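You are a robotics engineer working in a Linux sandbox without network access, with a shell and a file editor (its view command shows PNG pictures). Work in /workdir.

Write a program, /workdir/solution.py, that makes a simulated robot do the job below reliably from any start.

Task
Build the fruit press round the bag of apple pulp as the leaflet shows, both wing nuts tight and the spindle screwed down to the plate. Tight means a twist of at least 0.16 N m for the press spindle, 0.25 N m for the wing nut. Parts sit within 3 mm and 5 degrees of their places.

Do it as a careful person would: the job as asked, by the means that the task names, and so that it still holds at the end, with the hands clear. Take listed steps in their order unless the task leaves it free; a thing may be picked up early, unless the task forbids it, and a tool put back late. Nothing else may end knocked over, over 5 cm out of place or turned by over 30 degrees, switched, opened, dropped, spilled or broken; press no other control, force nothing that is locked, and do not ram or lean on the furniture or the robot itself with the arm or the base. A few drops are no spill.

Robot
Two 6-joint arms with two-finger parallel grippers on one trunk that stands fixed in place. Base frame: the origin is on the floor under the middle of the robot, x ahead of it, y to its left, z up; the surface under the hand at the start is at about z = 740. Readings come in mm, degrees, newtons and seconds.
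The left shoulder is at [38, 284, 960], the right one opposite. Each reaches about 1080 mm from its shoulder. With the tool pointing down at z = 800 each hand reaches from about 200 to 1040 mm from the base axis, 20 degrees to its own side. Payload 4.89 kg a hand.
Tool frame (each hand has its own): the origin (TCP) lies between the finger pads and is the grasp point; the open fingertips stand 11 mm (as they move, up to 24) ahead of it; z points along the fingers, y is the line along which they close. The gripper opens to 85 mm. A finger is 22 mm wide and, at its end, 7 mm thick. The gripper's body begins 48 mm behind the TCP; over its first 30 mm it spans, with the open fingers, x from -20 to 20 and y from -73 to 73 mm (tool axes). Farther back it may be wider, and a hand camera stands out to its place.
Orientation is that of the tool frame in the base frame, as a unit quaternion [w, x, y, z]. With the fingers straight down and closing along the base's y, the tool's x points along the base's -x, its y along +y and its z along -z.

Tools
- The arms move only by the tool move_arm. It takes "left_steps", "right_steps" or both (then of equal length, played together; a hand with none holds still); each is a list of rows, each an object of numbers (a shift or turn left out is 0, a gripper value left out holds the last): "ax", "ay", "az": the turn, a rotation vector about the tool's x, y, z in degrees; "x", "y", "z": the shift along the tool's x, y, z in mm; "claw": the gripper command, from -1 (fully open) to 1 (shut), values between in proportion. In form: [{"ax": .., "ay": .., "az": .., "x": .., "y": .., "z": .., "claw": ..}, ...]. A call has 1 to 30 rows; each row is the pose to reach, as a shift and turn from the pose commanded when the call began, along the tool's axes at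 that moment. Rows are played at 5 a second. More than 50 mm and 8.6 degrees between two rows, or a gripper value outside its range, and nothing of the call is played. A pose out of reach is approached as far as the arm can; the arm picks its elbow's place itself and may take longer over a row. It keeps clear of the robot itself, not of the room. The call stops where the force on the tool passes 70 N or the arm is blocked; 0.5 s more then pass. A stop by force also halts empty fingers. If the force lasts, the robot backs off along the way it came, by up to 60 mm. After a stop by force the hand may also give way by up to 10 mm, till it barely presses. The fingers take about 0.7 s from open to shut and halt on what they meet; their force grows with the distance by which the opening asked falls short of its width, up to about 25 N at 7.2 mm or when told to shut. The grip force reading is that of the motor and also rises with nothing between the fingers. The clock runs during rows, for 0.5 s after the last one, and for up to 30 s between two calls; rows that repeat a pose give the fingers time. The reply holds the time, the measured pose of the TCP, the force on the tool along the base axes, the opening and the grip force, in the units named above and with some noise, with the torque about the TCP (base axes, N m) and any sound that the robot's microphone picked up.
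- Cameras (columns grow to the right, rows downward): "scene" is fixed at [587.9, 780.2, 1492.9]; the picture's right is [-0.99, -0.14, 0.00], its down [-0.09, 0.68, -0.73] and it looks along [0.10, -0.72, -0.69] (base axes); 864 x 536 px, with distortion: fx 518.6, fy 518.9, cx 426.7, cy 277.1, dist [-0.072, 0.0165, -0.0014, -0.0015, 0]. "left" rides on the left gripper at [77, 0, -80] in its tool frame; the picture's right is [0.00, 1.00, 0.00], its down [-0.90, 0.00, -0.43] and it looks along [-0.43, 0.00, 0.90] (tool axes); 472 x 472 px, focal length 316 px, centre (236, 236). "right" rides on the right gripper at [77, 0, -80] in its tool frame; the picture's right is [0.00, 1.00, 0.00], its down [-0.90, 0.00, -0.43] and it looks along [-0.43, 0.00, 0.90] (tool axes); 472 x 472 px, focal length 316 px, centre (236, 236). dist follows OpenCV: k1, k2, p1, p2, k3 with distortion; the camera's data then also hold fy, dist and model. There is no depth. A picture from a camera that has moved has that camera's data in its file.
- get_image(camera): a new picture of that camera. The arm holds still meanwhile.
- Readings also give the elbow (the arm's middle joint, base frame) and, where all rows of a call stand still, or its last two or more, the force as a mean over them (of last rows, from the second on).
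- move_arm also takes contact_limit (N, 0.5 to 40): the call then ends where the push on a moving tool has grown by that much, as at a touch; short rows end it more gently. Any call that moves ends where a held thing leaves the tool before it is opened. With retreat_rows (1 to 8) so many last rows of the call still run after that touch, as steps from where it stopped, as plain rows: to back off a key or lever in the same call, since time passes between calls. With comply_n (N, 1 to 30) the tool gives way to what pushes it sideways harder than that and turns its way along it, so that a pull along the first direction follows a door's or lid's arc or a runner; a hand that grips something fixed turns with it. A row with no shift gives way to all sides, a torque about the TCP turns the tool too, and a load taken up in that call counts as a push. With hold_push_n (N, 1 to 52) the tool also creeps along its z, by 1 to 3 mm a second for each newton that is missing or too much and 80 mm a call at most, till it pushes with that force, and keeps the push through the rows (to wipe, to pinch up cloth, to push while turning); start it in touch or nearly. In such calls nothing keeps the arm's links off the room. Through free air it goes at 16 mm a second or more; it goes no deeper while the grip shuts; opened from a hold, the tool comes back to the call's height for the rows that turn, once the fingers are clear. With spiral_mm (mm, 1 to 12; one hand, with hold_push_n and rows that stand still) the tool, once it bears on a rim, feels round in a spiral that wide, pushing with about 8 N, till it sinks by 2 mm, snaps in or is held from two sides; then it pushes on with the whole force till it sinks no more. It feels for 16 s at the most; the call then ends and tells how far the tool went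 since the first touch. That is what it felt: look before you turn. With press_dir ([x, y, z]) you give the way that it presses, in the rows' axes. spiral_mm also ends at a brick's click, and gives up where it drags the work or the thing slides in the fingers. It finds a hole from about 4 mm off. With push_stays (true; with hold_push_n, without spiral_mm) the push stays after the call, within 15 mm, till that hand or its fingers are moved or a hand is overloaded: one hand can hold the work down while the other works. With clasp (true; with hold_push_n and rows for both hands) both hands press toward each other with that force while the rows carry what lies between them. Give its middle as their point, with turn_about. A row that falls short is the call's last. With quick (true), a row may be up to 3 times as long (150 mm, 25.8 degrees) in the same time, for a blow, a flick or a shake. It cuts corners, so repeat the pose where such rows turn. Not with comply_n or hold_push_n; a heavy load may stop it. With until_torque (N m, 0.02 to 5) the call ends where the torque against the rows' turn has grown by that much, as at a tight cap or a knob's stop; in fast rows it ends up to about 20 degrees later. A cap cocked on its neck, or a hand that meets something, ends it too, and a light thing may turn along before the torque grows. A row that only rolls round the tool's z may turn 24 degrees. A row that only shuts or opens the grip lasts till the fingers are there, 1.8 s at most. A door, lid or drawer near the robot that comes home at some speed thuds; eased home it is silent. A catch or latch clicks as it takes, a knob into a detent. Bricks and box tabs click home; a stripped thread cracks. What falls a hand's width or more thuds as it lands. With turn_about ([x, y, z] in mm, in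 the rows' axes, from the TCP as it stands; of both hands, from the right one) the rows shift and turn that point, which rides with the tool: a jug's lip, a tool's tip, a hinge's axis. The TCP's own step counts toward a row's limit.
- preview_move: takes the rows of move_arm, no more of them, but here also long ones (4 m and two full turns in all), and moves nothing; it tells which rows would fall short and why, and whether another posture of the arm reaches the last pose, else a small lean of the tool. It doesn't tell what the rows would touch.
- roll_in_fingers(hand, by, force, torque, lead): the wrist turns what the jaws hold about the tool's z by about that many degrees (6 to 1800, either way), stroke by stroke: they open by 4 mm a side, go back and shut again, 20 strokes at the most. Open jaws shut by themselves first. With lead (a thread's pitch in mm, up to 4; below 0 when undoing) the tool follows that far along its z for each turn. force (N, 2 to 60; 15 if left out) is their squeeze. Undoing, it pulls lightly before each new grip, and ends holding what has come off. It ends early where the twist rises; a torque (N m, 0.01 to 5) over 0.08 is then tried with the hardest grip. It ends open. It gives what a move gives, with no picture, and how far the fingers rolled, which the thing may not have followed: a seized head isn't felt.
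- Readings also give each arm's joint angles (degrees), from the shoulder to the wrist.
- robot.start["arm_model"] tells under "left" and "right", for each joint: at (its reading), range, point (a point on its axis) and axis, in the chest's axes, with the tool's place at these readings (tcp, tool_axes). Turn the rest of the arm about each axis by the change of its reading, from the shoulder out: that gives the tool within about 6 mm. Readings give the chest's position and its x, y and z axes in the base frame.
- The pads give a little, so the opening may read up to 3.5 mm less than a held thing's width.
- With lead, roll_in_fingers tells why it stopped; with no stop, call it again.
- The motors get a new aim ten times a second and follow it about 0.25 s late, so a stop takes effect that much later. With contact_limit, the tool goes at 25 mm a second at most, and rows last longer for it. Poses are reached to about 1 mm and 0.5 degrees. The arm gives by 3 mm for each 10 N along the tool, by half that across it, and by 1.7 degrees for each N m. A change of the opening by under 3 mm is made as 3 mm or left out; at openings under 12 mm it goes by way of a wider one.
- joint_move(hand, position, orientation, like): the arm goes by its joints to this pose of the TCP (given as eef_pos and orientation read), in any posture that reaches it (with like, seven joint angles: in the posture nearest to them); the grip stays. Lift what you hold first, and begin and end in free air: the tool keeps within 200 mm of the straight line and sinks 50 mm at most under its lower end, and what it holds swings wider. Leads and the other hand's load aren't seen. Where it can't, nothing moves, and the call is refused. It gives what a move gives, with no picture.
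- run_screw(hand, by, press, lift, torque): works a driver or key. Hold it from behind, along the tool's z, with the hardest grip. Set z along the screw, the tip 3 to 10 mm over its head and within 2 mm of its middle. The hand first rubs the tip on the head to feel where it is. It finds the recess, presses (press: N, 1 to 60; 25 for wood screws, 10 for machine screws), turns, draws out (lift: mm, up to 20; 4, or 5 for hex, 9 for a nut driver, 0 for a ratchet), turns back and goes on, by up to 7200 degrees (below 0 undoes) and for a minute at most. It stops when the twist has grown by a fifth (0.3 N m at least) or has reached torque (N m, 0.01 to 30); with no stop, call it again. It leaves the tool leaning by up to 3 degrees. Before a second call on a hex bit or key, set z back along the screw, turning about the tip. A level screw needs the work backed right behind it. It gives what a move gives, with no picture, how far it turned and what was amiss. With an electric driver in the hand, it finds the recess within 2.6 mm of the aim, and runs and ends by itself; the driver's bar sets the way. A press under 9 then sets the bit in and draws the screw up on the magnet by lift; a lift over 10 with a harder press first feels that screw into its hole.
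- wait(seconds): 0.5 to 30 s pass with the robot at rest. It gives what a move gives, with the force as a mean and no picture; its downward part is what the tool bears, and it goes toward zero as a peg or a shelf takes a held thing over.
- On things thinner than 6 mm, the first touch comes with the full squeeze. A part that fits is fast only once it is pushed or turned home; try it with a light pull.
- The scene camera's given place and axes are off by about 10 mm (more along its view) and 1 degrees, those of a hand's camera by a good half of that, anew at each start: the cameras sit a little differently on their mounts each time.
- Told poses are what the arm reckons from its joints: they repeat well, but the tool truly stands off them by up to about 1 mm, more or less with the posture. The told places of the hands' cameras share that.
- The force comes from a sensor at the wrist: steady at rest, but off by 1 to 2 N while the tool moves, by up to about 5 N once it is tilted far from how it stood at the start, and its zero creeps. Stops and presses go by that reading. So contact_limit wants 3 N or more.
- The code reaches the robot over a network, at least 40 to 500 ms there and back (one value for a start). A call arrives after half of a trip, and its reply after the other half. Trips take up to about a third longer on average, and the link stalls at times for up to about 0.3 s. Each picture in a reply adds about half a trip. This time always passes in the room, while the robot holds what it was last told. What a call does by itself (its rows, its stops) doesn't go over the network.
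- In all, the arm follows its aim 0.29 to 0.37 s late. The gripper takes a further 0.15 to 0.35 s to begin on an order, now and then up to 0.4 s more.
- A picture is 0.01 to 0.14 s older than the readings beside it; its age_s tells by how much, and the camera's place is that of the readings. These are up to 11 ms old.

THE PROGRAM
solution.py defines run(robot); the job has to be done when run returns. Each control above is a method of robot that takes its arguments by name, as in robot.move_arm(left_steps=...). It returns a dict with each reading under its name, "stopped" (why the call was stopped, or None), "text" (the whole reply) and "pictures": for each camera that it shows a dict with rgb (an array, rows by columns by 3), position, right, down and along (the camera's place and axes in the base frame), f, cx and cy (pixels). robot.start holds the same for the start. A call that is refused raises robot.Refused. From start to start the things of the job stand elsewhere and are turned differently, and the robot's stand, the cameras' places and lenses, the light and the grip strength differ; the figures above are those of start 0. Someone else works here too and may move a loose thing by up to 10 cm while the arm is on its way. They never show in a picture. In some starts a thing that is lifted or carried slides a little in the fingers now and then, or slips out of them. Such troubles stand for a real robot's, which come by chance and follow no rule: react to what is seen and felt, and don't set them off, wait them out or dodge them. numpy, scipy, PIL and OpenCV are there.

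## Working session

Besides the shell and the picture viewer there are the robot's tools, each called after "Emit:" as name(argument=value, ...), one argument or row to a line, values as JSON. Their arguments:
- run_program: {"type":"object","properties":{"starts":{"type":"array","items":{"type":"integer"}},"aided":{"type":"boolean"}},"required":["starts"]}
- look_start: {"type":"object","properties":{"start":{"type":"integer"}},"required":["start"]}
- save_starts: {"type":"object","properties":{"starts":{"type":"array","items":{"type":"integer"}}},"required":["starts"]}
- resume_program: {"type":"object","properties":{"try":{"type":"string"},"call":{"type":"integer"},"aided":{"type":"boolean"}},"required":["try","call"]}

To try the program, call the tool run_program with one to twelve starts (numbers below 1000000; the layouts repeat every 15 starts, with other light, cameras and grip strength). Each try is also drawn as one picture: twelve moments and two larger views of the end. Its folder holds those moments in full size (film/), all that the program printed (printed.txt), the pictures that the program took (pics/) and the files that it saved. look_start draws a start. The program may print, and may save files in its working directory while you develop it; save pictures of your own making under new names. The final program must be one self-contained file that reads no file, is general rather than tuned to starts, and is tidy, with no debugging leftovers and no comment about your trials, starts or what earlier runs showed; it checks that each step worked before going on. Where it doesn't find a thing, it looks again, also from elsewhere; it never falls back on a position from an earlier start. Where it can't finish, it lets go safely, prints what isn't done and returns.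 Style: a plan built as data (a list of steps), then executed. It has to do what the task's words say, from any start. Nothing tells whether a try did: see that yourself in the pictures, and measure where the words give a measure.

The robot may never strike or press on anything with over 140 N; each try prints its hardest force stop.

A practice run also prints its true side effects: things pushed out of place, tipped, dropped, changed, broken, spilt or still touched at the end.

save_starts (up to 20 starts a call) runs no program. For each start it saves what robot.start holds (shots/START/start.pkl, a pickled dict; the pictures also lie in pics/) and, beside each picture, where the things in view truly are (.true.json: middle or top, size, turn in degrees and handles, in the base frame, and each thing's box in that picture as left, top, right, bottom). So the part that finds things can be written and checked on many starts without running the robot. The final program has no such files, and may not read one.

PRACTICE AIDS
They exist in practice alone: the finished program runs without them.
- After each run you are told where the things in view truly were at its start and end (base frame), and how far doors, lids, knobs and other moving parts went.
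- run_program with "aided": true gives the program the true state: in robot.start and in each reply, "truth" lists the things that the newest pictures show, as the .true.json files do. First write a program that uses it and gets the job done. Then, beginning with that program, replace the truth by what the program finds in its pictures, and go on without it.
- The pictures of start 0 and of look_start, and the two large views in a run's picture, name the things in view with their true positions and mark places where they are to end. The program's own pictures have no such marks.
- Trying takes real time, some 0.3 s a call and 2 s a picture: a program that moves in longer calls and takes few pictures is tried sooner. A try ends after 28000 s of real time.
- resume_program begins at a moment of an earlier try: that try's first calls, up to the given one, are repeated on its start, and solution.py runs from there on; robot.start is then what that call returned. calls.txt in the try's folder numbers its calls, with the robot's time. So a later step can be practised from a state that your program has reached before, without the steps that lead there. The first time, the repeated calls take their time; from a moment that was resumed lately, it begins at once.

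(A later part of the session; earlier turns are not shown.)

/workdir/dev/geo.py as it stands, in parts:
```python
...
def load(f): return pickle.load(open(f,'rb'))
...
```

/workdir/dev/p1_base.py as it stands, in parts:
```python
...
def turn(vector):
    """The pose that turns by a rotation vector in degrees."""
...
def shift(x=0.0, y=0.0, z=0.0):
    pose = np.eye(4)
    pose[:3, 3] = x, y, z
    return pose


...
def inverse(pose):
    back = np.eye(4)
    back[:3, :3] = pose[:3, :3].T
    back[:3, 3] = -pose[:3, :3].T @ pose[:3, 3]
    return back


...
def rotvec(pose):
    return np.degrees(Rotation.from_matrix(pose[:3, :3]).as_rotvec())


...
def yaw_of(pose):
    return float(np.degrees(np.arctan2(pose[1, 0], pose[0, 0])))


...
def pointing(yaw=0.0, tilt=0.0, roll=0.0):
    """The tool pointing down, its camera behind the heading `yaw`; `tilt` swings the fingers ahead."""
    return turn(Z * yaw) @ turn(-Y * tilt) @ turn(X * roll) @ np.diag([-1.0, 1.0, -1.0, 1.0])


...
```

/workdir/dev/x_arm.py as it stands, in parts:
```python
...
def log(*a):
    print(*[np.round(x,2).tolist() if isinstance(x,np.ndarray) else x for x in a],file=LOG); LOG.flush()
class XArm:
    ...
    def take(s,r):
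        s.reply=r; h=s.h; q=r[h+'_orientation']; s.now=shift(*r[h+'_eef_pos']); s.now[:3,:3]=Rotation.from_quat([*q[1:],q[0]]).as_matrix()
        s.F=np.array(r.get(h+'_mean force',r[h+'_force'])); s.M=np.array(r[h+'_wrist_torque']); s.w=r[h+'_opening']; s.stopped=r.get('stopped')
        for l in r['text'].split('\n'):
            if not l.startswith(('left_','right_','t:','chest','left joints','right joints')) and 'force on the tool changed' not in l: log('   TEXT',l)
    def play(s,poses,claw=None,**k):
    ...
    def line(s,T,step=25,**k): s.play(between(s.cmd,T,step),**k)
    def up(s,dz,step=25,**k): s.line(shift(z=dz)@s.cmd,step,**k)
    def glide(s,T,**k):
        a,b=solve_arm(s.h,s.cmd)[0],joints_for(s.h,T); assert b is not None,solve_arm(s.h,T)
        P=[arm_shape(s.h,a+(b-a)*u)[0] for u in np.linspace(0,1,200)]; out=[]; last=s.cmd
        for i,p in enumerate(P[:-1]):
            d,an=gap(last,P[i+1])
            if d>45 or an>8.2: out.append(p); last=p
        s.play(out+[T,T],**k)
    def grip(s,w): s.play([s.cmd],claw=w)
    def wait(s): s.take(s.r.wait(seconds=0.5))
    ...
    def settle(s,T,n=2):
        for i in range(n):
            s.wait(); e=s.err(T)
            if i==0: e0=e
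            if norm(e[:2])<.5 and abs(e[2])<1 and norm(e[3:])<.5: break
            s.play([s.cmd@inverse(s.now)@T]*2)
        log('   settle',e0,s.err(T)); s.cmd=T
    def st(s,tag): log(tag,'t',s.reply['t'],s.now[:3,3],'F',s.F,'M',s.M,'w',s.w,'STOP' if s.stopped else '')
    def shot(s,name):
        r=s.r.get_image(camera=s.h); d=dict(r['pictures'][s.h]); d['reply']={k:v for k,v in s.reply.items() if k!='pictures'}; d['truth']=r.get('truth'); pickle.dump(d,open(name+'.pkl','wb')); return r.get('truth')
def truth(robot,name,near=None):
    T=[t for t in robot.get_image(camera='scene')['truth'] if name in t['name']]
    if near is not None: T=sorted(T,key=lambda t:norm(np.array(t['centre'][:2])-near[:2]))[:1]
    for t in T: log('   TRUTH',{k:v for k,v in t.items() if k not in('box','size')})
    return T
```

```bash
cd /workdir; cat dev/x_vis.py dev/x_arm.py dev/e7.py; cat dev/mont.py dev/meas.py
```

```text
def told(d):
    T=np.eye(4); R=np.stack([d['right'],d['down'],d['along']],1); U,_,V=np.linalg.svd(R); T[:3,:3]=U@V; T[:3,3]=d['position']; return T
def pic(d,mount): return Picture(d['rgb'],told(d)@inverse(CAMERA_MOUNT)@mount,d['f'],(d['cx'],d['cy']))
def e6(mount):
    D=inverse(CAMERA_MOUNT)@mount; return np.r_[D[:3,3],rotvec(D)]
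import pickle
LOG=open('log.txt','w')
def log(*a):
    print(*[np.round(x,2).tolist() if isinstance(x,np.ndarray) else x for x in a],file=LOG); LOG.flush()
class XArm:
    def __init__(s,robot,h):
        s.r=robot; s.h=h; s.take(robot.start); s.cmd=s.now.copy()
    def take(s,r):
        s.reply=r; h=s.h; q=r[h+'_orientation']; s.now=shift(*r[h+'_eef_pos']); s.now[:3,:3]=Rotation.from_quat([*q[1:],q[0]]).as_matrix()
        s.F=np.array(r.get(h+'_mean force',r[h+'_force'])); s.M=np.array(r[h+'_wrist_torque']); s.w=r[h+'_opening']; s.stopped=r.get('stopped')
        for l in r['text'].split('\n'):
            if not l.startswith(('left_','right_','t:','chest','left joints','right joints')) and 'force on the tool changed' not in l: log('   TEXT',l)
    def play(s,poses,claw=None,**k):
        while poses:
            n=min(30,len(poses))
            for i in range(n):
                if gap(s.cmd,poses[i])[1]>175: n=i; break
            rows=[]
            for T in poses[:n]:
                D=inverse(s.cmd)@T; row=dict(zip(['x','y','z','ax','ay','az'],[round(float(v),3) for v in np.r_[D[:3,3],rotvec(D)]]))
                if claw is not None: row['claw']=float(np.clip(1-2*claw/85,-1,1))
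                rows.append(row)
            s.take(s.r.move_arm(**{s.h+'_steps':rows},**k))
            if s.stopped or 'hold_push_n' in k: s.cmd=s.now.copy(); return
            s.cmd=poses[n-1]; poses=poses[n:]
    def line(s,T,step=25,**k): s.play(between(s.cmd,T,step),**k)
    def up(s,dz,step=25,**k): s.line(shift(z=dz)@s.cmd,step,**k)
    def glide(s,T,**k):
        a,b=solve_arm(s.h,s.cmd)[0],joints_for(s.h,T); assert b is not None,solve_arm(s.h,T)
        P=[arm_shape(s.h,a+(b-a)*u)[0] for u in np.linspace(0,1,200)]; out=[]; last=s.cmd
        for i,p in enumerate(P[:-1]):
            d,an=gap(last,P[i+1])
            if d>45 or an>8.2: out.append(p); last=p
        s.play(out+[T,T],**k)
    def grip(s,w): s.play([s.cmd],claw=w)
    def wait(s): s.take(s.r.wait(seconds=0.5))
    def err(s,T): return np.r_[s.now[:3,3]-T[:3,3],rotvec(s.now@inverse(T))]
    def settle(s,T,n=2):
        for i in range(n):
            s.wait(); e=s.err(T)
            if i==0: e0=e
            if norm(e[:2])<.5 and abs(e[2])<1 and norm(e[3:])<.5: break
            s.play([s.cmd@inverse(s.now)@T]*2)
        log('   settle',e0,s.err(T)); s.cmd=T
    def st(s,tag): log(tag,'t',s.reply['t'],s.now[:3,3],'F',s.F,'M',s.M,'w',s.w,'STOP' if s.stopped else '')
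    def shot(s,name):
        r=s.r.get_image(camera=s.h); d=dict(r['pictures'][s.h]); d['reply']={k:v for k,v in s.reply.items() if k!='pictures'}; d['truth']=r.get('truth'); pickle.dump(d,open(name+'.pkl','wb')); return r.get('truth')
def truth(robot,name,near=None):
    T=[t for t in robot.get_image(camera='scene')['truth'] if name in t['name']]
    if near is not None: T=sorted(T,key=lambda t:norm(np.array(t['centre'][:2])-near[:2]))[:1]
    for t in T: log('   TRUTH',{k:v for k,v in t.items() if k not in('box','size')})
    return T
import os
def look_pan(A,m,guess,yaw):
    A.glide(shift(guess[0,3],guess[1,3],985)@pointing(yaw)); A.wait(); d=A.r.get_image(camera=A.h)['pictures'][A.h]
    T,s=fit_edges([pic(d,m)],pan_edges,guess,(5,5,3,0,0,10),(8,6,4,3,2,1.5)); log('pan',T[:3,3],yaw_of(T),s); assert s>.3; return T
def run(robot):
    L,R=XArm(robot,'left'),XArm(robot,'right'); pan=stand(783.4,-7.7,740,-177.9)
    m={h:find_mount([robot.start['pictures'][h]])[0] for h in HANDS}
    k=socket_pose(pan,0); G=shift(*k[:3,3])@shift(z=27)@pointing(wrap(yaw_of(k),180))
    R.glide(shift(z=170)@G,claw=22); R.line(shift(z=20)@G,contact_limit=5); R.line(G,5,contact_limit=5); R.st('down'); R.grip(0); R.st('pinched')
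    R.line(shift(-55,-10,0)@G,4); R.st('dragged'); R.wait(); R.st('dragged'); R.grip(22); R.st('released'); R.up(170); R.grip(85)
    pan=look_pan(R,m['right'],shift(-55,-10,0)@pan,-60); c=pan[:3,3]
    G=shift(807,-190,797)@pointing(6)
    R.glide(shift(z=190)@G); R.line(G,20); R.grip(0); R.up(190)
    P=shift(c[0],c[1],842)@pointing(yaw_of(pan)+180)
    R.glide(shift(z=160)@P); R.line(shift(z=15)@P,contact_limit=4);R.line(shift(z=-3)@P,3,contact_limit=4); R.st('bag down'); R.grip(75); R.up(160)
    def plate():
        G=shift(1007,-170,786)@pointing(10,25)
        R.glide(shift(-50,0,120)@G,claw=50); R.line(shift(z=30)@G); R.line(G,10); R.grip(0); R.st('plate'); R.shot('plate_g'); R.up(30); R.line(shift(-90,0,200)@G); R.wait(); R.st('plate up')
        P=shift(c[0],c[1],786+116)@pointing(50,25)
        R.glide(shift(z=110)@P); R.line(shift(z=10)@P,contact_limit=4); R.line(shift(z=-3)@P,3,contact_limit=4); R.st('plate down'); R.grip(40); R.up(100); truth(robot,'plate')
    if os.getcwd().endswith('start0'):
        R.glide(shift(600,-400,1050)@pointing())
        pan=look_pan(L,m['left'],pan,-60); c=pan[:3,3]
        S=[(751,185,-105),(709,173,84),(694,128,7),(647,142,-74),(635,237,90),(641,382,175),(831,481,10),(915,207,39)]
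        for k,(x,y,a) in enumerate(S):
            G=shift(x,y,832+24-22)@pointing(wrap(a,180))
            L.glide(shift(-25,0,130)@G,claw=26); L.line(shift(z=40)@G); L.settle(shift(z=40)@G); L.line(G,20); L.grip(0); assert 9<L.w<11; L.up(30); L.line(shift(-25,0,130)@G)
            s=socket_pose(pan,k); P=shift(*s[:3,3])@shift(z=94)@pointing(wrap(yaw_of(s),180))
            off=[(0,0),(0,0),(1,0),(0,1),(1.5,1.5),(2.5,0),(0,2.5),(0,0)][k]; P=P@shift(*off)
            L.glide(shift(z=105)@P); L.line(shift(z=19)@P,20); L.settle(shift(z=19)@P)
            L.up(-21,3,contact_limit=4); L.st(f'stave down {off}')
            if L.now[2,3]>P[2,3]+3:
                L.play([L.cmd]*3,hold_push_n=8,spiral_mm=4); L.st('spiral')
            L.grip(20); L.up(100)
        L.glide(shift(c[0],c[1],1000)@pointing(-60),claw=85); L.shot('staves'); truth(robot,'stave')
        G=shift(879,360,768)@pointing(0)@shift(0,53.5,0)
        L.glide(shift(z=200)@G,claw=40); L.line(G,20); L.grip(0); L.st('hoop'); L.shot('hoop_g'); L.up(200); L.wait(); L.st('hoop up'); L.shot('hoop_l')
        R.glide(shift(720,-130,900)@pointing(80,45)) if 0 else None
        P=shift(c[0],c[1],768+132)@pointing(0)@shift(0,53.5,0)
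        L.glide(shift(z=80)@P); L.line(shift(z=16)@P,20); L.settle(shift(z=16)@P); L.shot('hoop_i'); L.up(-22,2,contact_limit=4); L.st('hoop down'); L.grip(30); L.up(80); truth(robot,'hoop')
        L.glide(shift(c[0],c[1],1020)@pointing(-60),claw=85); L.shot('hoop_on'); L.glide(shift(600,400,1050)@pointing())
        plate(); R.shot('plate_on')
    else:
        plate()
        G=shift(673,-303,767)@pointing(-74)
        R.glide(shift(z=200)@G,claw=60); R.line(G,20); R.grip(0); R.st('beam'); R.shot('beam_g'); R.up(240); R.wait(); R.st('beam up'); R.shot('beam_l')
        P=shift(c[0],c[1],767+165)@pointing(yaw_of(pan)+180)
        R.glide(shift(z=70)@P); R.line(shift(z=28)@P,20); R.settle(shift(z=28)@P); R.shot('beam_i'); R.up(-32,3,contact_limit=4); R.st('beam down')
        if R.now[2,3]>P[2,3]+4: R.play([R.cmd]*3,hold_push_n=8,spiral_mm=4); R.st('spiral')
        R.grip(55); R.up(70); truth(robot,'beam'); R.grip(85); R.shot('beam_on')
        G=shift(920,-219,767)@pointing(-73)
        R.glide(shift(-30,0,200)@G,claw=36); R.line(shift(z=50)@G); R.settle(shift(z=50)@G); R.line(G,15); R.grip(0); R.st('nut'); R.shot('nut_g'); R.up(50); R.line(shift(-30,0,230)@G); R.shot('nut_l')
        s=carry(pan,[100.5,0,0]); P=shift(s[0],s[1],767+189)@pointing(120)
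        R.glide(shift(z=40)@P); R.line(shift(z=4)@P,20); R.settle(shift(z=4)@P); R.shot('nut_i'); R.up(-14,2,contact_limit=4); R.st('nut down'); truth(robot,'nut',s)
import sys,pickle,cv2,numpy as np
# usage: mont.py out scale cols files... (file[:x0,y0,x1,y1])
out,scale,cols=sys.argv[1],float(sys.argv[2]),int(sys.argv[3])
ims=[]
for f in sys.argv[4:]:
    crop=None
    if ':' in f: f,c=f.split(':'); crop=[int(v) for v in c.split(',')]
    im=pickle.load(open(f,'rb'))['rgb'][...,::-1] if f.endswith('.pkl') else cv2.imread(f)
    if crop: im=im[crop[1]:crop[3],crop[0]:crop[2]]
    im=cv2.resize(np.ascontiguousarray(im),None,fx=scale,fy=scale,interpolation=cv2.INTER_CUBIC if scale>1 else cv2.INTER_AREA)
    cv2.putText(im,f.split('/')[-1][:-4],(3,13),0,0.45,(255,0,255),1)
    ims.append(im)
h=max(i.shape[0] for i in ims); w=max(i.shape[1] for i in ims)
rows=(len(ims)+cols-1)//cols
W=np.zeros((rows*h,cols*w,3),np.uint8)
for k,i in enumerate(ims): W[k//cols*h:k//cols*h+i.shape[0],k%cols*w:k%cols*w+i.shape[1]]=i
cv2.imwrite(out,W)
from fit0 import *
E0={'left':np.array([3.09,6.18,-3.27,-0.28,0.29,0.22]),'right':np.array([4.67,3.5,-0.46,-0.26,0.32,0.32])}
def L(n,h,run='004_start0'): return corr(load(f'/workdir/runs/{run}/{n}.pkl'),E0[h])
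def plane(c,O,U,V,ur,vr,res,step=10):
    u,v=np.meshgrid(np.arange(*ur,res),np.arange(vr[1],vr[0],-res))
    P=np.array(O,float)+u[...,None]*np.array(U)+v[...,None]*np.array(V); m=(proj(c,P)-.5).astype(np.float32)
    im=np.ascontiguousarray(cv2.remap(c['rgb'],m[...,0],m[...,1],cv2.INTER_CUBIC)[...,::-1])
    for a in range(-200,200,step):
        for z in range(-200,200,step): cv2.circle(im,(int((a-ur[0])/res),int((vr[1]-z)/res)),1 if a and z else 2,(0,0,255) if a and z else (255,0,0),-1)
    return im
def sheet(ims,cols):
    h=max(i.shape[0] for i in ims); w=max(i.shape[1] for i in ims); W=np.zeros(((len(ims)+cols-1)//cols*h,cols*w,3),np.uint8)
    for k,i in enumerate(ims): W[k//cols*h:k//cols*h+i.shape[0],k%cols*w:k%cols*w+i.shape[1]]=i
    cv2.imwrite('/tmp/a.png',W)
def u(a): return np.array([np.cos(np.radians(a)),np.sin(np.radians(a)),0])
```

```bash
cd /workdir; tail -12 runs/011_start15/calls.txt; tail -30 runs/011_start15/log.txt; ls runs/011_start15 runs/011_start0; python3 dev/mont.py /tmp/a.png 1 3 runs/011_start15/{beam_g,beam_i,beam_on,nut_g,nut_l,nut_i}.pkl; cat shots/0/pics/000_scene.true.json | python3 -c "
import json,sys
for t in json.load(sys.stdin): print(t)"
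```

```text
64 136.6 s move_arm
65 139.2 s move_arm
66 139.6 s get_image
67 145.3 s move_arm
68 147.1 s move_arm
69 148.5 s move_arm
70 149.9 s wait
71 151.3 s move_arm
72 152.7 s wait
73 153.1 s get_image
74 155.0 s move_arm
75 155.5 s get_image
down t 12.0 [735.5, -29.5, 817.5] F [0.6, -0.6, 0.8] M [0.09, 0.08, 0.02] w 22.1 
pinched t 13.6 [735.0, -30.0, 817.4] F [-1.53, -1.01, 0.71] M [0.06, -0.09, 0.02] w 15.5 
dragged t 17.4 [684.8, -40.3, 816.7] F [13.1, 2.7, 0.8] M [0.03, -0.1, -0.09] w 15.5 
dragged t 18.8 [684.8, -40.3, 816.7] F [13.23, 2.75, 0.55] M [0.04, -0.2, -0.13] w 15.5 
released t 20.8 [684.9, -40.3, 816.8] F [0.23, -0.33, 0.51] M [0.1, 0.06, 0.01] w 21.6 
pan [734.23, -20.68, 740.8] -178.41972975987363 0.9837837837837838
bag down t 51.5 [735.0, -20.7, 842.5] F [0.2, -0.6, -0.9] M [0.08, 0.01, 0.02] w 57.1 STOP
plate t 63.8 [1006.1, -170.7, 785.2] F [-0.46, -0.13, 0.97] M [0.04, -0.05, 0.0] w 29.6 
plate up t 70.0 [916.3, -170.8, 985.1] F [0.34, -0.09, -2.23] M [0.09, 0.01, 0.01] w 29.6 
plate down t 79.8 [734.3, -20.7, 901.2] F [-0.2, -1.0, 0.6] M [0.09, -0.03, 0.03] w 29.6 STOP
   TRUTH {'name': 'pressing plate', 'centre': [735.0, -20.0, 878.0], 'yaw': -47.0, 'tilt': 0, 'foot_top_z': [856.0, 899.0]}
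beam t 94.2 [673.0, -303.4, 766.7] F [0.08, -0.08, 0.96] M [0.01, -0.01, 0.0] w 35.9 
beam up t 99.3 [672.9, -303.7, 1006.8] F [-0.22, -0.19, -2.97] M [0.03, -0.02, 0.01] w 35.9 
   settle [-0.23, -0.62, -0.4, -0.12, 0.34, 0.25] [-0.33, 0.18, 0.0, 0.0, -0.34, -0.32]
beam down t 113.2 [734.2, -20.2, 931.5] F [0.1, 0.7, -1.6] M [-0.1, 0.03, 0.01] w 35.9 STOP
   TRUTH {'name': 'cross beam', 'centre': [734.0, -20.0, 916.0], 'yaw': -179.0, 'tilt': 0, 'foot_top_z': [905.0, 927.0]}
   settle [0.1, 0.8, -0.2, 0.09, -0.07, -0.01] [-0.5, 0.2, -0.2, 0.09, -0.07, -0.01]
nut t 134.5 [919.6, -218.9, 767.1] F [-0.33, -0.5, 0.86] M [0.03, -0.04, 0.0] w 16.4 
   settle [-0.87, -0.95, 1.0, -0.04, 0.16, 0.41] [-0.17, -0.15, 0.0, -0.1, 0.06, -0.16]
nut down t 155.0 [634.2, -23.4, 956.1] F [0.3, 0.4, 0.9] M [-0.04, 0.04, 0.02] w 16.4 STOP
   TRUTH {'name': 'wing nut', 'centre': [634.0, -23.0, 938.0], 'yaw': 119.0, 'tilt': 0, 'foot_top_z': [928.0, 948.0]}
runs/011_start0:
calls.txt
film
film.png
hoop_g.pkl
hoop_i.pkl
hoop_l.pkl
hoop_on.pkl
log.txt
pics
plate_g.pkl
plate_on.pkl
printed.txt
solution.py
staves.pkl

runs/011_start15:
beam_g.pkl
beam_i.pkl
beam_l.pkl
beam_on.pkl
calls.txt
film
film.png
log.txt
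nut_g.pkl
nut_i.pkl
nut_l.pkl
pics
plate_g.pkl
printed.txt
solution.py
time_s
things
```

View /tmp/a.png

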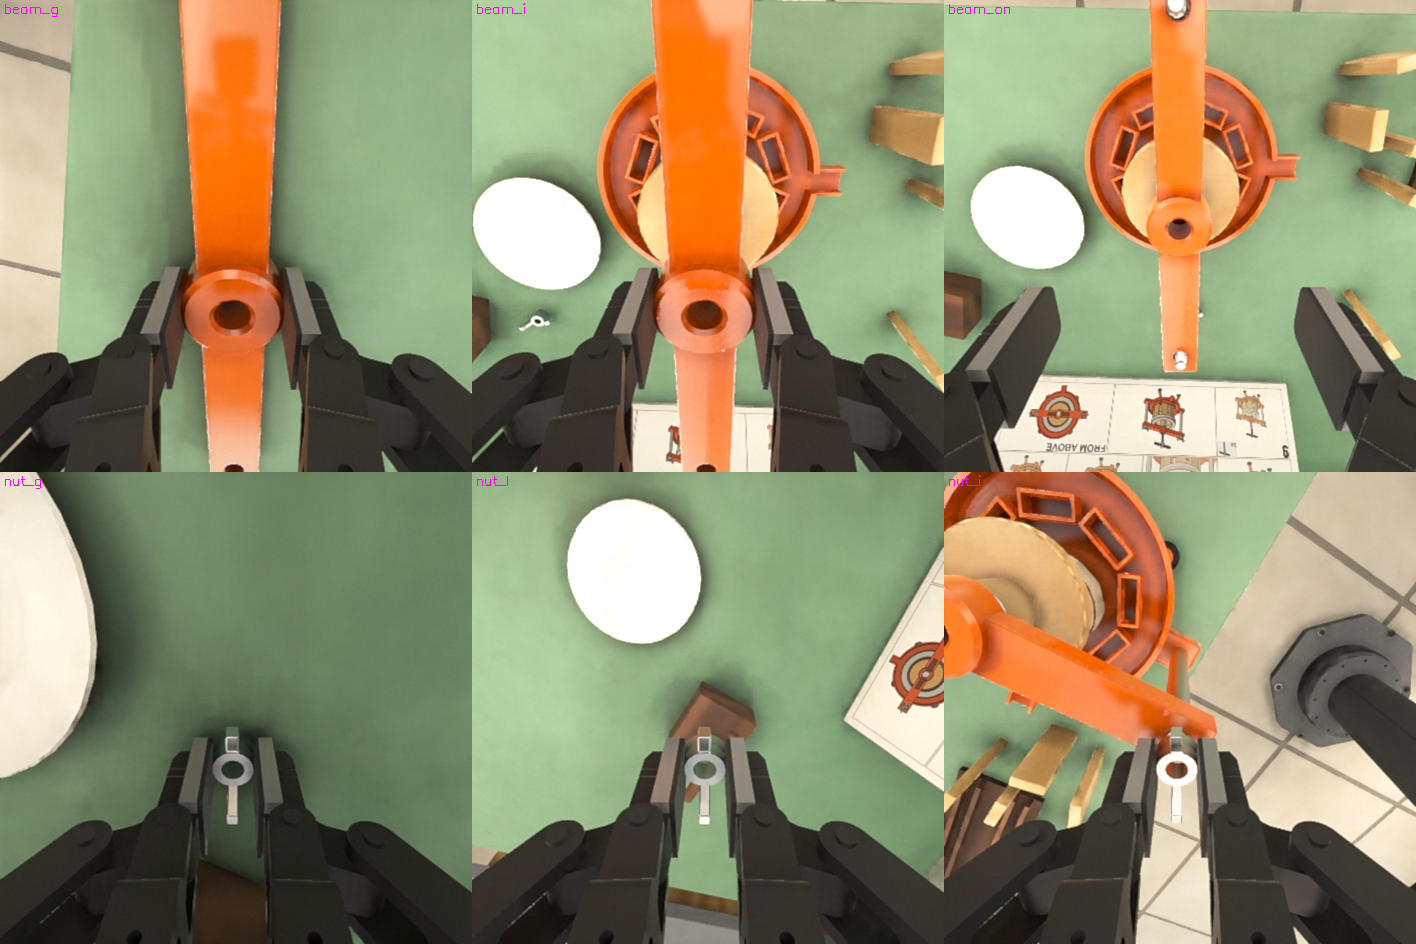

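View /workdir/start0/pics/000_scene.png

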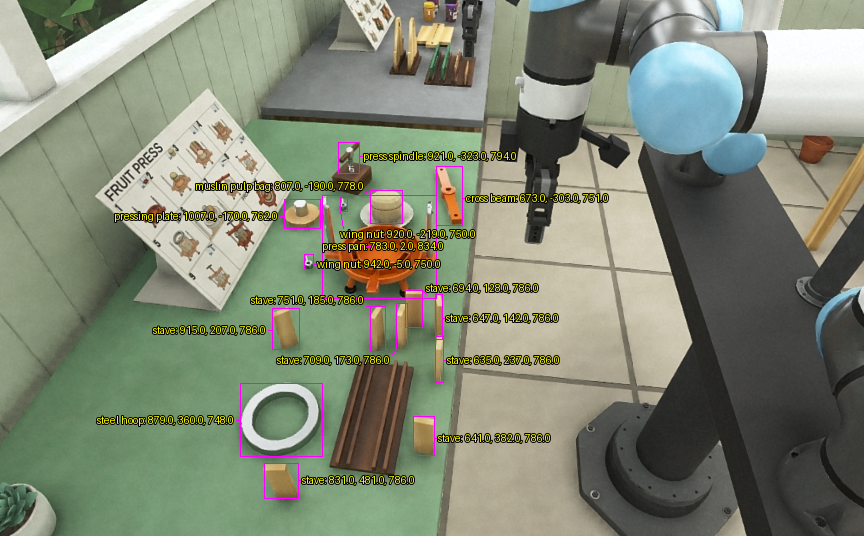

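```bash
cd /workdir; cat > dev/e8.py <<'EOF'
def run(robot):
    R=XArm(robot,'right') if 'right_eef_pos' in robot.start else None
    log(robot.start['right_joint angles'])
    s=np.array([634.2,-23.4])
    def stroke(a,**k):
        n=int(np.ceil(abs(a)/k.pop('per',20)))
        R.play([R.cmd@turn(Z*a*(i+1)/n) for i in range(n)],**k); R.st(f'stroke {a}'); log('   J',R.reply['right_joint angles'][6],yaw_of(R.now))
    stroke(160,hold_push_n=4); truth(robot,'nut',s)
    R.grip(50); R.st('open'); truth(robot,'nut',s); R.shot('n1')
    for i in range(3):
        stroke(-180); R.grip(0); R.st('shut')
        stroke(180 if i else 200,hold_push_n=4,until_torque=0.1); truth(robot,'nut',s); R.grip(50)
    R.take(robot.roll_in_fingers(hand='right',by=720,force=15,torque=0.35,lead=1.25)); R.st('rif'); truth(robot,'nut',s); R.shot('n2')
EOF
cat dev/p1_base.py dev/p2_edges.py dev/x_vis.py dev/x_arm.py dev/e8.py > solution.py; python3 - <<'EOF'
import pickle
d=pickle.load(open('/workdir/shots/0/start.pkl','rb'))
print([ (j['range']) for j in d['arm_model']['right']['joints']] if 'joints' in d['arm_model']['right'] else d['arm_model']['right'])
EOF
```

```text
{'at': [-4.59, 10.91, 0.0, 83.69, 94.59, 90.06, -4.62], 'range': [[-170.0, 170.0], [-95.0, 112.0], [0.0, 0.0], [2.0, 164.0], [-66.0, 273.0], [-170.0, 170.0], [-175.0, 175.0]], 'point': [[60.0, -420.0, 0.0], [71.1, -282.4, 0.0], [71.1, -282.4, 0.0], [140.8, -419.5, 417.3], [530.3, -450.8, 385.8], [540.4, -324.2, 385.8], [640.1, -332.3, 285.8]], 'axis': [[0.0, 0.0, 1.0], [0.0801, 0.9968, 0.0], [0.0, 0.0, 0.0], [0.0801, 0.9968, 0.0], [-0.0801, -0.9968, 0.0], [-0.9968, 0.0801, 0.0003], [-0.0003, -0.0011, -1.0]], 'slides': [False, False, False, False, False, False, False], 'tcp': [640.0, -332.4, 143.7], 'tool_axes': [[-1.0, -0.0004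, 0.0003], [-0.0004, 1.0, -0.0011], [-0.0003, -0.0011, -1.0]]}
```

Emit:
resume_program(
  try="runs/011_start15",
  call=74,
  aided=true,
)

```text
start 15: the program ran to its end; ended at 262 s after 26 calls; force stops 0; side effects: none; picture: runs/012_start15/film.png
truly, at the start (base frame, mm): press pan middle [783.0, 2.0, 834.0], turned -178.0 degrees; stave middle [831.0, 481.0, 786.0], turned 10.0 degrees; stave middle [647.0, 142.0, 786.0], turned -74.0 degrees; stave middle [641.0, 382.0, 786.0], turned 175.0 degrees; stave middle [751.0, 185.0, 786.0], turned -105.0 degrees; stave middle [635.0, 237.0, 786.0], turned 90.0 degrees; stave middle [709.0, 173.0, 786.0], turned 84.0 degrees; stave middle [694.0, 128.0, 786.0], turned 7.0 degrees; stave middle [915.0, 207.0, 786.0], turned 39.0 degrees; muslin pulp bag middle [807.0, -190.0, 778.0], turned 6.0 degrees; steel hoop middle [879.0, 360.0, 748.0], turned -180.0 degrees; pressing plate middle [1007.0, -170.0, 762.0], turned -87.0 degrees; cross beam middle [673.0, -303.0, 751.0], turned 106.0 degrees; wing nut middle [920.0, -219.0, 750.0], turned -73.0 degrees; wing nut middle [942.0, -5.0, 750.0], turned 121.0 degrees; press spindle middle [921.0, -323.0, 794.0], turned -105.0 degrees
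truly, at the end (base frame, mm): press pan middle [734.0, -10.0, 834.0], turned -178.0 degrees; stave middle [831.0, 481.0, 786.0], turned 10.0 degrees; stave middle [647.0, 142.0, 786.0], turned -74.0 degrees; stave middle [641.0, 382.0, 786.0], turned 175.0 degrees; stave middle [751.0, 185.0, 786.0], turned -105.0 degrees; stave middle [635.0, 237.0, 786.0], turned 90.0 degrees; stave middle [709.0, 173.0, 786.0], turned 84.0 degrees; stave middle [694.0, 128.0, 786.0], turned 7.0 degrees; stave middle [915.0, 207.0, 786.0], turned 39.0 degrees; muslin pulp bag middle [734.0, -21.0, 823.0], turned 2.0 degrees; steel hoop middle [879.0, 360.0, 748.0], turned -180.0 degrees; pressing plate middle [734.0, -20.0, 878.0], turned -47.0 degrees; cross beam middle [734.0, -20.0, 916.0], turned -179.0 degrees; wing nut middle [634.0, -23.0, 936.0], turned 25.0 degrees; wing nut middle [942.0, -5.0, 750.0], turned 121.0 degrees; press spindle middle [921.0, -323.0, 794.0], turned -105.0 degrees
```

```bash
cd /workdir; cat runs/012_start15/log.txt; cat runs/012_start15/printed.txt | tail; ls runs/012_start15 runs/011_start15/things
```

```text
[23.6, 30.4, 0.0, 78.8, 109.1, 90.0, -96.3]
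stroke 160 t 157.7 [634.2, -23.4, 955.3] F [-0.1, -0.6, 2.7] M [0.08, -0.04, 0.05] w 16.4 
   J 63.8 139.7596314036135
   TRUTH {'name': 'wing nut', 'centre': [634.0, -23.0, 938.0], 'yaw': -41.0, 'tilt': 0, 'foot_top_z': [928.0, 948.0]}
open t 160.2 [633.9, -23.3, 954.0] F [0.02, -0.59, 1.59] M [0.13, 0.01, 0.01] w 50.4 
   TRUTH {'name': 'wing nut', 'centre': [634.0, -23.0, 938.0], 'yaw': -41.0, 'tilt': 0, 'foot_top_z': [928.0, 948.0]}
stroke -180 t 165.6 [633.9, -23.1, 953.9] F [-0.8, -0.1, 1.0] M [0.02, -0.12, 0.02] w 50.4 
   J -116.4 -39.98607385379466
shut t 168.0 [634.0, -23.1, 953.9] F [-0.73, 0.07, 0.79] M [0.01, -0.12, 0.02] w 16.8 
stroke 200 t 171.9 [634.5, -23.4, 953.4] F [-0.7, -0.5, 5.5] M [0.03, -0.03, 0.06] w 16.8 
   J 44.0 159.60531402696645
   TRUTH {'name': 'wing nut', 'centre': [634.0, -23.0, 937.0], 'yaw': 159.0, 'tilt': 0, 'foot_top_z': [927.0, 947.0]}
stroke -180 t 179.2 [633.6, -23.7, 951.5] F [0.2, -0.9, 0.1] M [0.12, 0.03, 0.01] w 49.6 
   J -136.3 -20.148772947554132
shut t 181.0 [633.8, -23.3, 951.3] F [0.79, -0.23, 0.35] M [0.17, 0.01, 0.0] w 17.2 
stroke 180 t 184.5 [634.4, -23.2, 951.0] F [1.8, 2.2, 3.7] M [-0.04, 0.03, 0.05] w 17.2 
   J 23.6 179.88540802080385
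   TRUTH {'name': 'wing nut', 'centre': [634.0, -23.0, 937.0], 'yaw': -1.0, 'tilt': 0, 'foot_top_z': [927.0, 947.0]}
stroke -180 t 191.2 [633.6, -24.2, 949.4] F [-0.6, -0.6, 0.4] M [0.08, -0.09, 0.02] w 50.4 
   J -156.5 0.11459106246551529
shut t 193.2 [633.7, -23.5, 949.5] F [-0.49, -0.04, -0.01] M [0.14, -0.17, 0.03] w 17.6 
stroke 180 t 196.7 [634.2, -23.5, 949.0] F [1.1, 1.5, 3.7] M [-0.01, -0.06, 0.05] w 17.6 
   J 3.9 -160.30244607931084
   TRUTH {'name': 'wing nut', 'centre': [634.0, -23.0, 936.0], 'yaw': -162.0, 'tilt': 0, 'foot_top_z': [926.0, 946.0]}
   TEXT fingers rolled: 612.0
   TEXT strokes: 9
rif t 260.2 [634.3, -23.3, 949.5] F [-0.52, -0.16, 0.61] M [0.05, -0.1, 0.01] w 27.3 
   TRUTH {'name': 'wing nut', 'centre': [634.0, -23.0, 936.0], 'yaw': 25.0, 'tilt': 0, 'foot_top_z': [926.0, 946.0]}
runs/012_start15:
calls.txt
film
film.png
log.txt
n1.pkl
n2.pkl
pics
printed.txt
solution.pyls: cannot access 'runs/011_start15/things': No such file or directory
```

```bash
cd /workdir
cat > dev/e9.py <<'EOF'
def run(robot):
    R=XArm(robot,'right'); s=np.array([634.2,-23.4]); base=R.now.copy()
    def call(rows,**k):
        R.take(robot.move_arm(right_steps=rows,**k))
    def j6(): return R.reply['right_joint angles'][6]
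    call([dict(az=22.5*k) for k in range(1,9)],hold_push_n=4); R.st('first'); R.cmd=R.now.copy()
    z=956.0-.6
    def regrip(z,back,w=50):
        T=shift(s[0],s[1],z)@pointing(yaw_of(R.now)+180); D=inverse(R.cmd)@T; x,y,dz=D[:3,3]; ax,ay,az=rotvec(D)
        c=1-2*w/85
        call([dict(claw=c)]+[dict(x=x,y=y,z=dz,az=az-back*k/8,claw=c) for k in range(1,9)]+[dict(x=x,y=y,z=dz,az=az-back,claw=c),dict(x=x,y=y,z=dz,az=az-back,claw=1)])
        R.cmd=R.cmd@shift(x,y,dz)@turn(Z*(az-back)); R.st('regrip')
    for i in range(16):
        regrip(z,180); a=j6()
        call([dict(az=22.5*k,z=.625*k/8) for k in range(1,9)],until_torque=0.1); R.st(f'stroke {i} {j6()-a:.0f}')
        if R.stopped: log(R.stopped); R.cmd=R.now.copy(); break
        R.cmd=R.cmd@shift(z=.625)@turn(Z*180); z-=.625
        if i in(1,):
            call([dict(z=-1),dict(z=-2),dict(z=-2),dict(z=-2)]); R.st('pull'); call([dict(z=2)])
        if i%4==3: truth(robot,'nut',s)
    truth(robot,'nut',s); R.wait(); R.st('rest')
    for i in range(10):
        a=j6(); call([dict(az=1.5*k) for k in (1,2,3,3,3)]); R.st(f'tighten {j6():.1f}')
        if abs(R.M[2])>.4: break
    truth(robot,'nut',s); R.cmd=R.now.copy(); R.grip(50); R.st('open'); truth(robot,'nut',s); R.up(60); R.grip(85)
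    G=shift(921,-323,843-19+24)@pointing(-105)
    R.glide(shift(-40,0,110)@G,claw=45); R.line(shift(z=35)@G); R.settle(shift(z=35)@G); R.line(G,10,contact_limit=5); R.grip(0); R.st('spindle'); R.shot('sp_g'); R.up(45,10); R.st('out')
    R.line(shift(-80,0,230)@G); R.wait(); R.st('lifted'); R.shot('sp_l')
    P=shift(734.2,-20.7,848+927-746)@pointing(-105+180)
    R.glide(shift(z=40)@P); R.line(shift(z=4)@P,20); R.settle(shift(z=4)@P); R.shot('sp_i'); R.up(-30,2,contact_limit=4); R.st('spindle down'); truth(robot,'spindle')
EOF
cat dev/p1_base.py dev/p2_edges.py dev/x_vis.py dev/x_arm.py dev/e9.py > solution.py
```

```text
(no output)
```

Emit:
resume_program(
  try="runs/011_start15",
  call=74,
  aided=true,
)

```text
start 15: the program ran to its end; ended at 320 s after 66 calls; force stops 0; side effects: fp spindle is still touched; picture: runs/013_start15/film.png
truly, at the start (base frame, mm): press pan middle [783.0, 2.0, 834.0], turned -178.0 degrees; stave middle [831.0, 481.0, 786.0], turned 10.0 degrees; stave middle [647.0, 142.0, 786.0], turned -74.0 degrees; stave middle [641.0, 382.0, 786.0], turned 175.0 degrees; stave middle [751.0, 185.0, 786.0], turned -105.0 degrees; stave middle [635.0, 237.0, 786.0], turned 90.0 degrees; stave middle [709.0, 173.0, 786.0], turned 84.0 degrees; stave middle [694.0, 128.0, 786.0], turned 7.0 degrees; stave middle [915.0, 207.0, 786.0], turned 39.0 degrees; muslin pulp bag middle [807.0, -190.0, 778.0], turned 6.0 degrees; steel hoop middle [879.0, 360.0, 748.0], turned -180.0 degrees; pressing plate middle [1007.0, -170.0, 762.0], turned -87.0 degrees; cross beam middle [673.0, -303.0, 751.0], turned 106.0 degrees; wing nut middle [920.0, -219.0, 750.0], turned -73.0 degrees; wing nut middle [942.0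, -5.0, 750.0], turned 121.0 degrees; press spindle middle [921.0, -323.0, 794.0], turned -105.0 degrees
truly, at the end (base frame, mm): press pan middle [734.0, -10.0, 834.0], turned -178.0 degrees; stave middle [831.0, 481.0, 786.0], turned 10.0 degrees; stave middle [647.0, 142.0, 786.0], turned -74.0 degrees; stave middle [641.0, 382.0, 786.0], turned 175.0 degrees; stave middle [751.0, 185.0, 786.0], turned -105.0 degrees; stave middle [635.0, 237.0, 786.0], turned 90.0 degrees; stave middle [709.0, 173.0, 786.0], turned 84.0 degrees; stave middle [694.0, 128.0, 786.0], turned 7.0 degrees; stave middle [915.0, 207.0, 786.0], turned 39.0 degrees; muslin pulp bag middle [734.0, -20.0, 823.0], turned 2.0 degrees; steel hoop middle [879.0, 360.0, 748.0], turned -180.0 degrees; pressing plate middle [734.0, -20.0, 878.0], turned -47.0 degrees; cross beam middle [734.0, -20.0, 916.0], turned -179.0 degrees; wing nut middle [634.0, -23.0, 931.0], turned 134.0 degrees; wing nut middle [942.0, -5.0, 750.0], turned 121.0 degrees; press spindle middle [734.0, -20.0, 974.0], turned 75.0 degrees
```

```bash
cd /workdir; cat runs/013_start15/log.txt; tail -3 runs/013_start15/calls.txt
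```

```text
first t 157.9 [634.2, -23.4, 955.3] F [0.2, -0.2, 2.6] M [0.01, 0.03, 0.06] w 16.4 
regrip t 163.3 [634.0, -23.0, 953.5] F [0.31, 0.18, 0.78] M [0.0, -0.05, 0.0] w 16.8 
stroke 0 180 t 167.1 [634.2, -23.5, 953.0] F [-0.7, -0.7, 0.4] M [0.08, -0.09, 0.06] w 16.8 
regrip t 172.2 [634.1, -23.4, 953.5] F [0.11, 0.22, 0.63] M [0.03, -0.19, 0.02] w 16.8 
stroke 1 180 t 175.8 [634.0, -23.1, 953.1] F [0.1, 0.0, 0.4] M [0.04, -0.04, 0.04] w 16.8 
pull t 177.6 [634.1, -23.1, 953.1] F [0.12, 0.06, -4.5] M [0.02, -0.03, -0.02] w 16.8 
regrip t 183.6 [634.1, -22.9, 953.0] F [-0.24, -0.37, 0.0] M [0.02, -0.04, 0.02] w 16.8 
stroke 2 180 t 187.0 [634.1, -23.5, 952.6] F [0.2, -0.5, 1.4] M [0.06, 0.02, 0.05] w 16.8 
regrip t 191.6 [634.2, -23.2, 952.4] F [-0.4, 0.44, 0.31] M [-0.01, -0.1, 0.03] w 16.8 
stroke 3 180 t 195.4 [634.0, -23.5, 951.5] F [-0.7, 0.1, 0.6] M [-0.02, -0.1, 0.06] w 16.8 
   TRUTH {'name': 'wing nut', 'centre': [634.0, -23.0, 935.0], 'yaw': -61.0, 'tilt': 0, 'foot_top_z': [925.0, 945.0]}
regrip t 200.9 [634.0, -23.4, 951.5] F [-0.04, -0.47, 0.39] M [0.07, -0.06, 0.01] w 16.8 
stroke 4 180 t 203.9 [634.1, -23.6, 951.0] F [-0.3, -0.4, 0.3] M [0.05, -0.04, 0.05] w 16.8 
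regrip t 208.7 [634.0, -23.3, 950.9] F [-0.03, -0.54, 0.59] M [0.05, -0.02, 0.01] w 16.8 
stroke 5 180 t 211.7 [634.0, -23.3, 950.3] F [-0.2, -0.5, 0.2] M [0.06, -0.04, 0.07] w 16.8 
regrip t 216.5 [634.0, -23.2, 950.2] F [-0.63, 0.27, 0.19] M [-0.05, -0.18, 0.02] w 16.8 
stroke 6 180 t 219.9 [634.1, -23.6, 949.6] F [-0.7, -1.1, 0.1] M [0.11, -0.07, 0.06] w 16.8 
regrip t 224.7 [634.1, -23.4, 949.6] F [0.03, -0.38, -0.11] M [0.07, -0.07, 0.03] w 16.8 
stroke 7 180 t 227.4 [633.9, -23.3, 949.1] F [-0.8, -0.5, -0.5] M [0.07, -0.08, 0.06] w 16.8 
   TRUTH {'name': 'wing nut', 'centre': [634.0, -23.0, 933.0], 'yaw': -60.0, 'tilt': 0, 'foot_top_z': [923.0, 943.0]}
regrip t 232.8 [634.1, -23.3, 949.1] F [-0.1, -0.65, 0.03] M [0.11, -0.05, 0.03] w 16.8 
stroke 8 180 t 235.4 [634.1, -23.8, 948.4] F [-0.9, -0.3, 0.7] M [-0.01, -0.08, 0.06] w 16.8 
regrip t 240.4 [634.2, -23.5, 948.3] F [-0.64, -0.01, 0.44] M [-0.02, -0.11, 0.01] w 16.8 
stroke 9 180 t 243.8 [634.2, -23.5, 947.7] F [-0.8, -0.4, 0.8] M [0.03, -0.09, 0.04] w 16.8 
regrip t 248.7 [634.2, -23.4, 947.7] F [0.1, -0.83, 0.13] M [0.16, -0.05, 0.01] w 16.8 
   TEXT stopped in row 8 (right hand): the torque grew by the amount asked; the commanded pose is now the measured one
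stroke 10 150 t 251.9 [634.2, -23.6, 947.6] F [-0.7, -0.2, 1.4] M [-0.03, -0.04, -0.04] w 16.8 STOP
stopped in row 8 (right hand): the torque grew by the amount asked; the commanded pose is now the measured one
   TRUTH {'name': 'wing nut', 'centre': [634.0, -23.0, 931.0], 'yaw': 156.0, 'tilt': 0, 'foot_top_z': [921.0, 941.0]}
rest t 254.0 [634.2, -23.6, 947.6] F [-0.37, 0.21, 1.64] M [-0.03, -0.05, -0.03] w 16.8 
tighten 55.7 t 256.0 [634.2, -23.6, 947.7] F [-0.41, -0.58, 0.4] M [0.06, -0.09, 0.08] w 16.4 
tighten 60.4 t 258.1 [634.2, -23.6, 948.0] F [-0.52, -0.53, 2.89] M [0.04, -0.05, 0.07] w 16.4 
tighten 65.1 t 260.1 [634.2, -23.6, 948.1] F [-0.91, -1.29, 2.61] M [0.15, -0.12, 0.04] w 16.0 
tighten 69.3 t 262.1 [634.1, -23.7, 948.5] F [-0.58, -1.22, 2.75] M [0.17, -0.03, -0.02] w 15.5 
tighten 73.6 t 264.1 [634.1, -23.7, 948.6] F [-0.18, -0.16, 3.1] M [-0.05, -0.01, 0.09] w 15.1 
tighten 78.4 t 266.2 [634.1, -23.7, 948.6] F [-0.5, -1.06, 3.6] M [0.09, -0.08, 0.15] w 15.1 
tighten 82.5 t 268.2 [634.1, -23.7, 948.7] F [-0.37, -1.03, 3.25] M [0.13, -0.01, 0.14] w 15.1 
tighten 87.0 t 270.3 [634.1, -23.7, 948.7] F [-0.85, -0.06, 3.93] M [-0.07, -0.24, 0.25] w 15.5 
tighten 91.3 t 272.3 [634.1, -23.6, 948.7] F [0.48, -0.64, 3.81] M [0.03, 0.15, 0.3] w 15.5 
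tighten 95.7 t 274.3 [634.1, -23.6, 948.7] F [0.36, -0.85, 3.25] M [0.19, -0.07, 0.32] w 15.5 
   TRUTH {'name': 'wing nut', 'centre': [634.0, -23.0, 931.0], 'yaw': 134.0, 'tilt': 0, 'foot_top_z': [921.0, 941.0]}
open t 277.1 [634.1, -23.6, 948.7] F [0.1, -0.6, 0.22] M [0.07, -0.04, 0.01] w 50.4 
   TRUTH {'name': 'wing nut', 'centre': [634.0, -23.0, 931.0], 'yaw': 134.0, 'tilt': 0, 'foot_top_z': [921.0, 941.0]}
   settle [-3.9, -3.7, -1.3, -0.05, 0.25, -0.85] [-0.5, -0.3, -0.5, 0.25, 0.05, -0.37]
spindle t 296.7 [921.1, -322.8, 847.9] F [-0.4, -0.5, 0.96] M [0.09, 0.01, 0.02] w 19.9 
out t 299.4 [921.1, -323.1, 892.7] F [0.4, -0.8, -1.6] M [0.12, 0.05, 0.02] w 19.9 
lifted t 303.6 [842.0, -323.3, 1078.1] F [-0.51, -0.18, -1.39] M [0.03, -0.09, 0.02] w 19.9 
   settle [0.5, 0.2, 0.2, -0.05, 0.25, -0.21] [0.4, 0.1, -0.2, 0.3, -0.2, 0.3]
spindle down t 319.3 [733.6, -21.0, 1027.4] F [-5.1, -1.1, 0.4] M [0.02, -0.05, 0.02] w 19.9 STOP
   TRUTH {'name': 'press spindle', 'centre': [734.0, -20.0, 974.0], 'yaw': 75.0, 'tilt': 0, 'foot_top_z': [925.0, 1022.0]}
138 317.2 s get_image
139 319.3 s move_arm
140 319.7 s get_image
```

```bash
cd /workdir
cat > dev/e10.py <<'EOF'
def run(robot):
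    R=XArm(robot,'right'); s=np.array([734.2,-20.7])
    def call(rows,**k):
        R.take(robot.move_arm(right_steps=rows,**k))
    def j6(): return R.reply['right_joint angles'][6]
    log(j6())
    call([dict()]*5,hold_push_n=4); R.st('push'); truth(robot,'spindle')
    call([dict(az=22.5*k) for k in range(1,9)],hold_push_n=4); R.st('first'); R.cmd=R.now.copy(); z=truth(robot,'spindle')[0]['foot_top_z'][1]+5
    call([dict(z=-1),dict(z=-2),dict(z=-2),dict(z=-2)]); R.st('pull'); call([dict(z=2)]); R.cmd=R.now.copy()
    def regrip(z,back,lift=12):
        T=shift(s[0],s[1],z)@pointing(yaw_of(R.now)+180); D=inverse(R.cmd)@T; x,y,dz=D[:3,3]; ax,ay,az=rotvec(D)
        c=-1
        call([dict(claw=c),dict(z=-lift,claw=c)]+[dict(x=x,y=y,z=dz-lift,az=az-back*k/8,claw=c) for k in range(1,9)]+[dict(x=x,y=y,z=dz-lift,az=az-back,claw=c)]+[dict(x=x,y=y,z=dz,az=az-back,claw=c)]*2+[dict(x=x,y=y,z=dz,az=az-back,claw=1)])
        R.cmd=R.cmd@shift(x,y,dz)@turn(Z*(az-back)); R.st('regrip')
    pitch=2
    for i in range(40):
        regrip(z,180); a=j6()
        call([dict(az=22.5*k,z=pitch/2*k/8) for k in range(1,9)],until_torque=0.08); R.st(f'stroke {i} {j6()-a:.0f}')
        if R.stopped: log(R.stopped); R.cmd=R.now.copy(); break
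        R.cmd=R.cmd@shift(z=pitch/2)@turn(Z*180); z-=pitch/2
        if i%2==1:
            t=truth(robot,'spindle')[0]['foot_top_z']; z=t[1]+5; pitch=(924.5-t[0])/(i+2)*2
    truth(robot,'spindle'); truth(robot,'beam'); R.wait(); R.st('rest')
EOF
cat dev/p1_base.py dev/p2_edges.py dev/x_vis.py dev/x_arm.py dev/e10.py > solution.py
```

```text
(no output)
```

Emit:
resume_program(
  try="runs/013_start15",
  call=139,
  aided=true,
)

```text
start 15: the program crashed; ended at 326 s after 4 calls; force stops 0; side effects: fp spindle is still touched; picture: runs/014_start15/film.png
truly, at the start (base frame, mm): press pan middle [783.0, 2.0, 834.0], turned -178.0 degrees; stave middle [831.0, 481.0, 786.0], turned 10.0 degrees; stave middle [647.0, 142.0, 786.0], turned -74.0 degrees; stave middle [641.0, 382.0, 786.0], turned 175.0 degrees; stave middle [751.0, 185.0, 786.0], turned -105.0 degrees; stave middle [635.0, 237.0, 786.0], turned 90.0 degrees; stave middle [709.0, 173.0, 786.0], turned 84.0 degrees; stave middle [694.0, 128.0, 786.0], turned 7.0 degrees; stave middle [915.0, 207.0, 786.0], turned 39.0 degrees; muslin pulp bag middle [807.0, -190.0, 778.0], turned 6.0 degrees; steel hoop middle [879.0, 360.0, 748.0], turned -180.0 degrees; pressing plate middle [1007.0, -170.0, 762.0], turned -87.0 degrees; cross beam middle [673.0, -303.0, 751.0], turned 106.0 degrees; wing nut middle [920.0, -219.0, 750.0], turned -73.0 degrees; wing nut middle [942.0, -5.0, 750.0], turned 121.0 degrees; press spindle middle [921.0, -323.0, 794.0], turned -105.0 degrees
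truly, at the end (base frame, mm): press pan middle [734.0, -10.0, 834.0], turned -178.0 degrees; stave middle [831.0, 481.0, 786.0], turned 10.0 degrees; stave middle [647.0, 142.0, 786.0], turned -74.0 degrees; stave middle [641.0, 382.0, 786.0], turned 175.0 degrees; stave middle [751.0, 185.0, 786.0], turned -105.0 degrees; stave middle [635.0, 237.0, 786.0], turned 90.0 degrees; stave middle [709.0, 173.0, 786.0], turned 84.0 degrees; stave middle [694.0, 128.0, 786.0], turned 7.0 degrees; stave middle [915.0, 207.0, 786.0], turned 39.0 degrees; muslin pulp bag middle [734.0, -20.0, 823.0], turned 2.0 degrees; steel hoop middle [879.0, 360.0, 748.0], turned -180.0 degrees; pressing plate middle [734.0, -20.0, 878.0], turned -47.0 degrees; cross beam middle [734.0, -20.0, 916.0], turned -179.0 degrees; wing nut middle [634.0, -23.0, 931.0], turned 134.0 degrees; wing nut middle [942.0, -5.0, 750.0], turned 121.0 degrees; press spindle middle [734.0, -20.0, 971.0], turned -106.0 degrees
Traceback (most recent call last):
  File "solution.py", line 418, in run
    call([dict(az=22.5*k) for k in range(1,9)],hold_push_n=4); R.st('first'); R.cmd=R.now.copy(); z=truth(robot,'spindle')[0]['foot_top_z'][1]+5
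                                                                                                    ~~~~~~~~~~~~~~~~~~~~~~^^^
IndexError: list index out of range
```

```bash
cd /workdir; d=$(ls -d runs/*_start15 | tail -1); echo $d; grep -v regrip $d/log.txt | cut -c1-170; grep regrip $d/log.txt | head -4; tail -3 $d/calls.txt
```

```text
runs/014_start15
-54.6
push t 321.3 [733.6, -20.9, 1027.4] F [-5.41, -1.32, 2.72] M [0.0, 0.01, 0.02] w 19.9 
first t 324.8 [733.7, -19.7, 1024.9] F [-2.4, 1.5, 0.9] M [0.0, -0.04, 0.04] w 19.9 
141 321.7 s get_image
142 324.8 s move_arm
143 325.2 s get_image
```

```bash
cd /workdir; python3 - <<'EOF'
s=open('dev/x_arm.py').read()
s=s.replace("""    T=[t for t in robot.get_image(camera='scene')['truth'] if name in t['name']]
""","""    for cam in ('right','scene','left'):
        T=[t for t in robot.get_image(camera=cam)['truth'] if name in t['name']]
        if T: break
""")
open('dev/x_arm.py','w').write(s)
s=open('dev/e10.py').read()
s=s.replace("pitch=(924.5-t[0])/(i+2)*2","pitch=(922.5-t[0])/(i+1)*2").replace("pitch=2\n","pitch=3\n")
open('dev/e10.py','w').write(s)
EOF
cat dev/p1_base.py dev/p2_edges.py dev/x_vis.py dev/x_arm.py dev/e10.py > solution.py
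```

```text
(no output)
```

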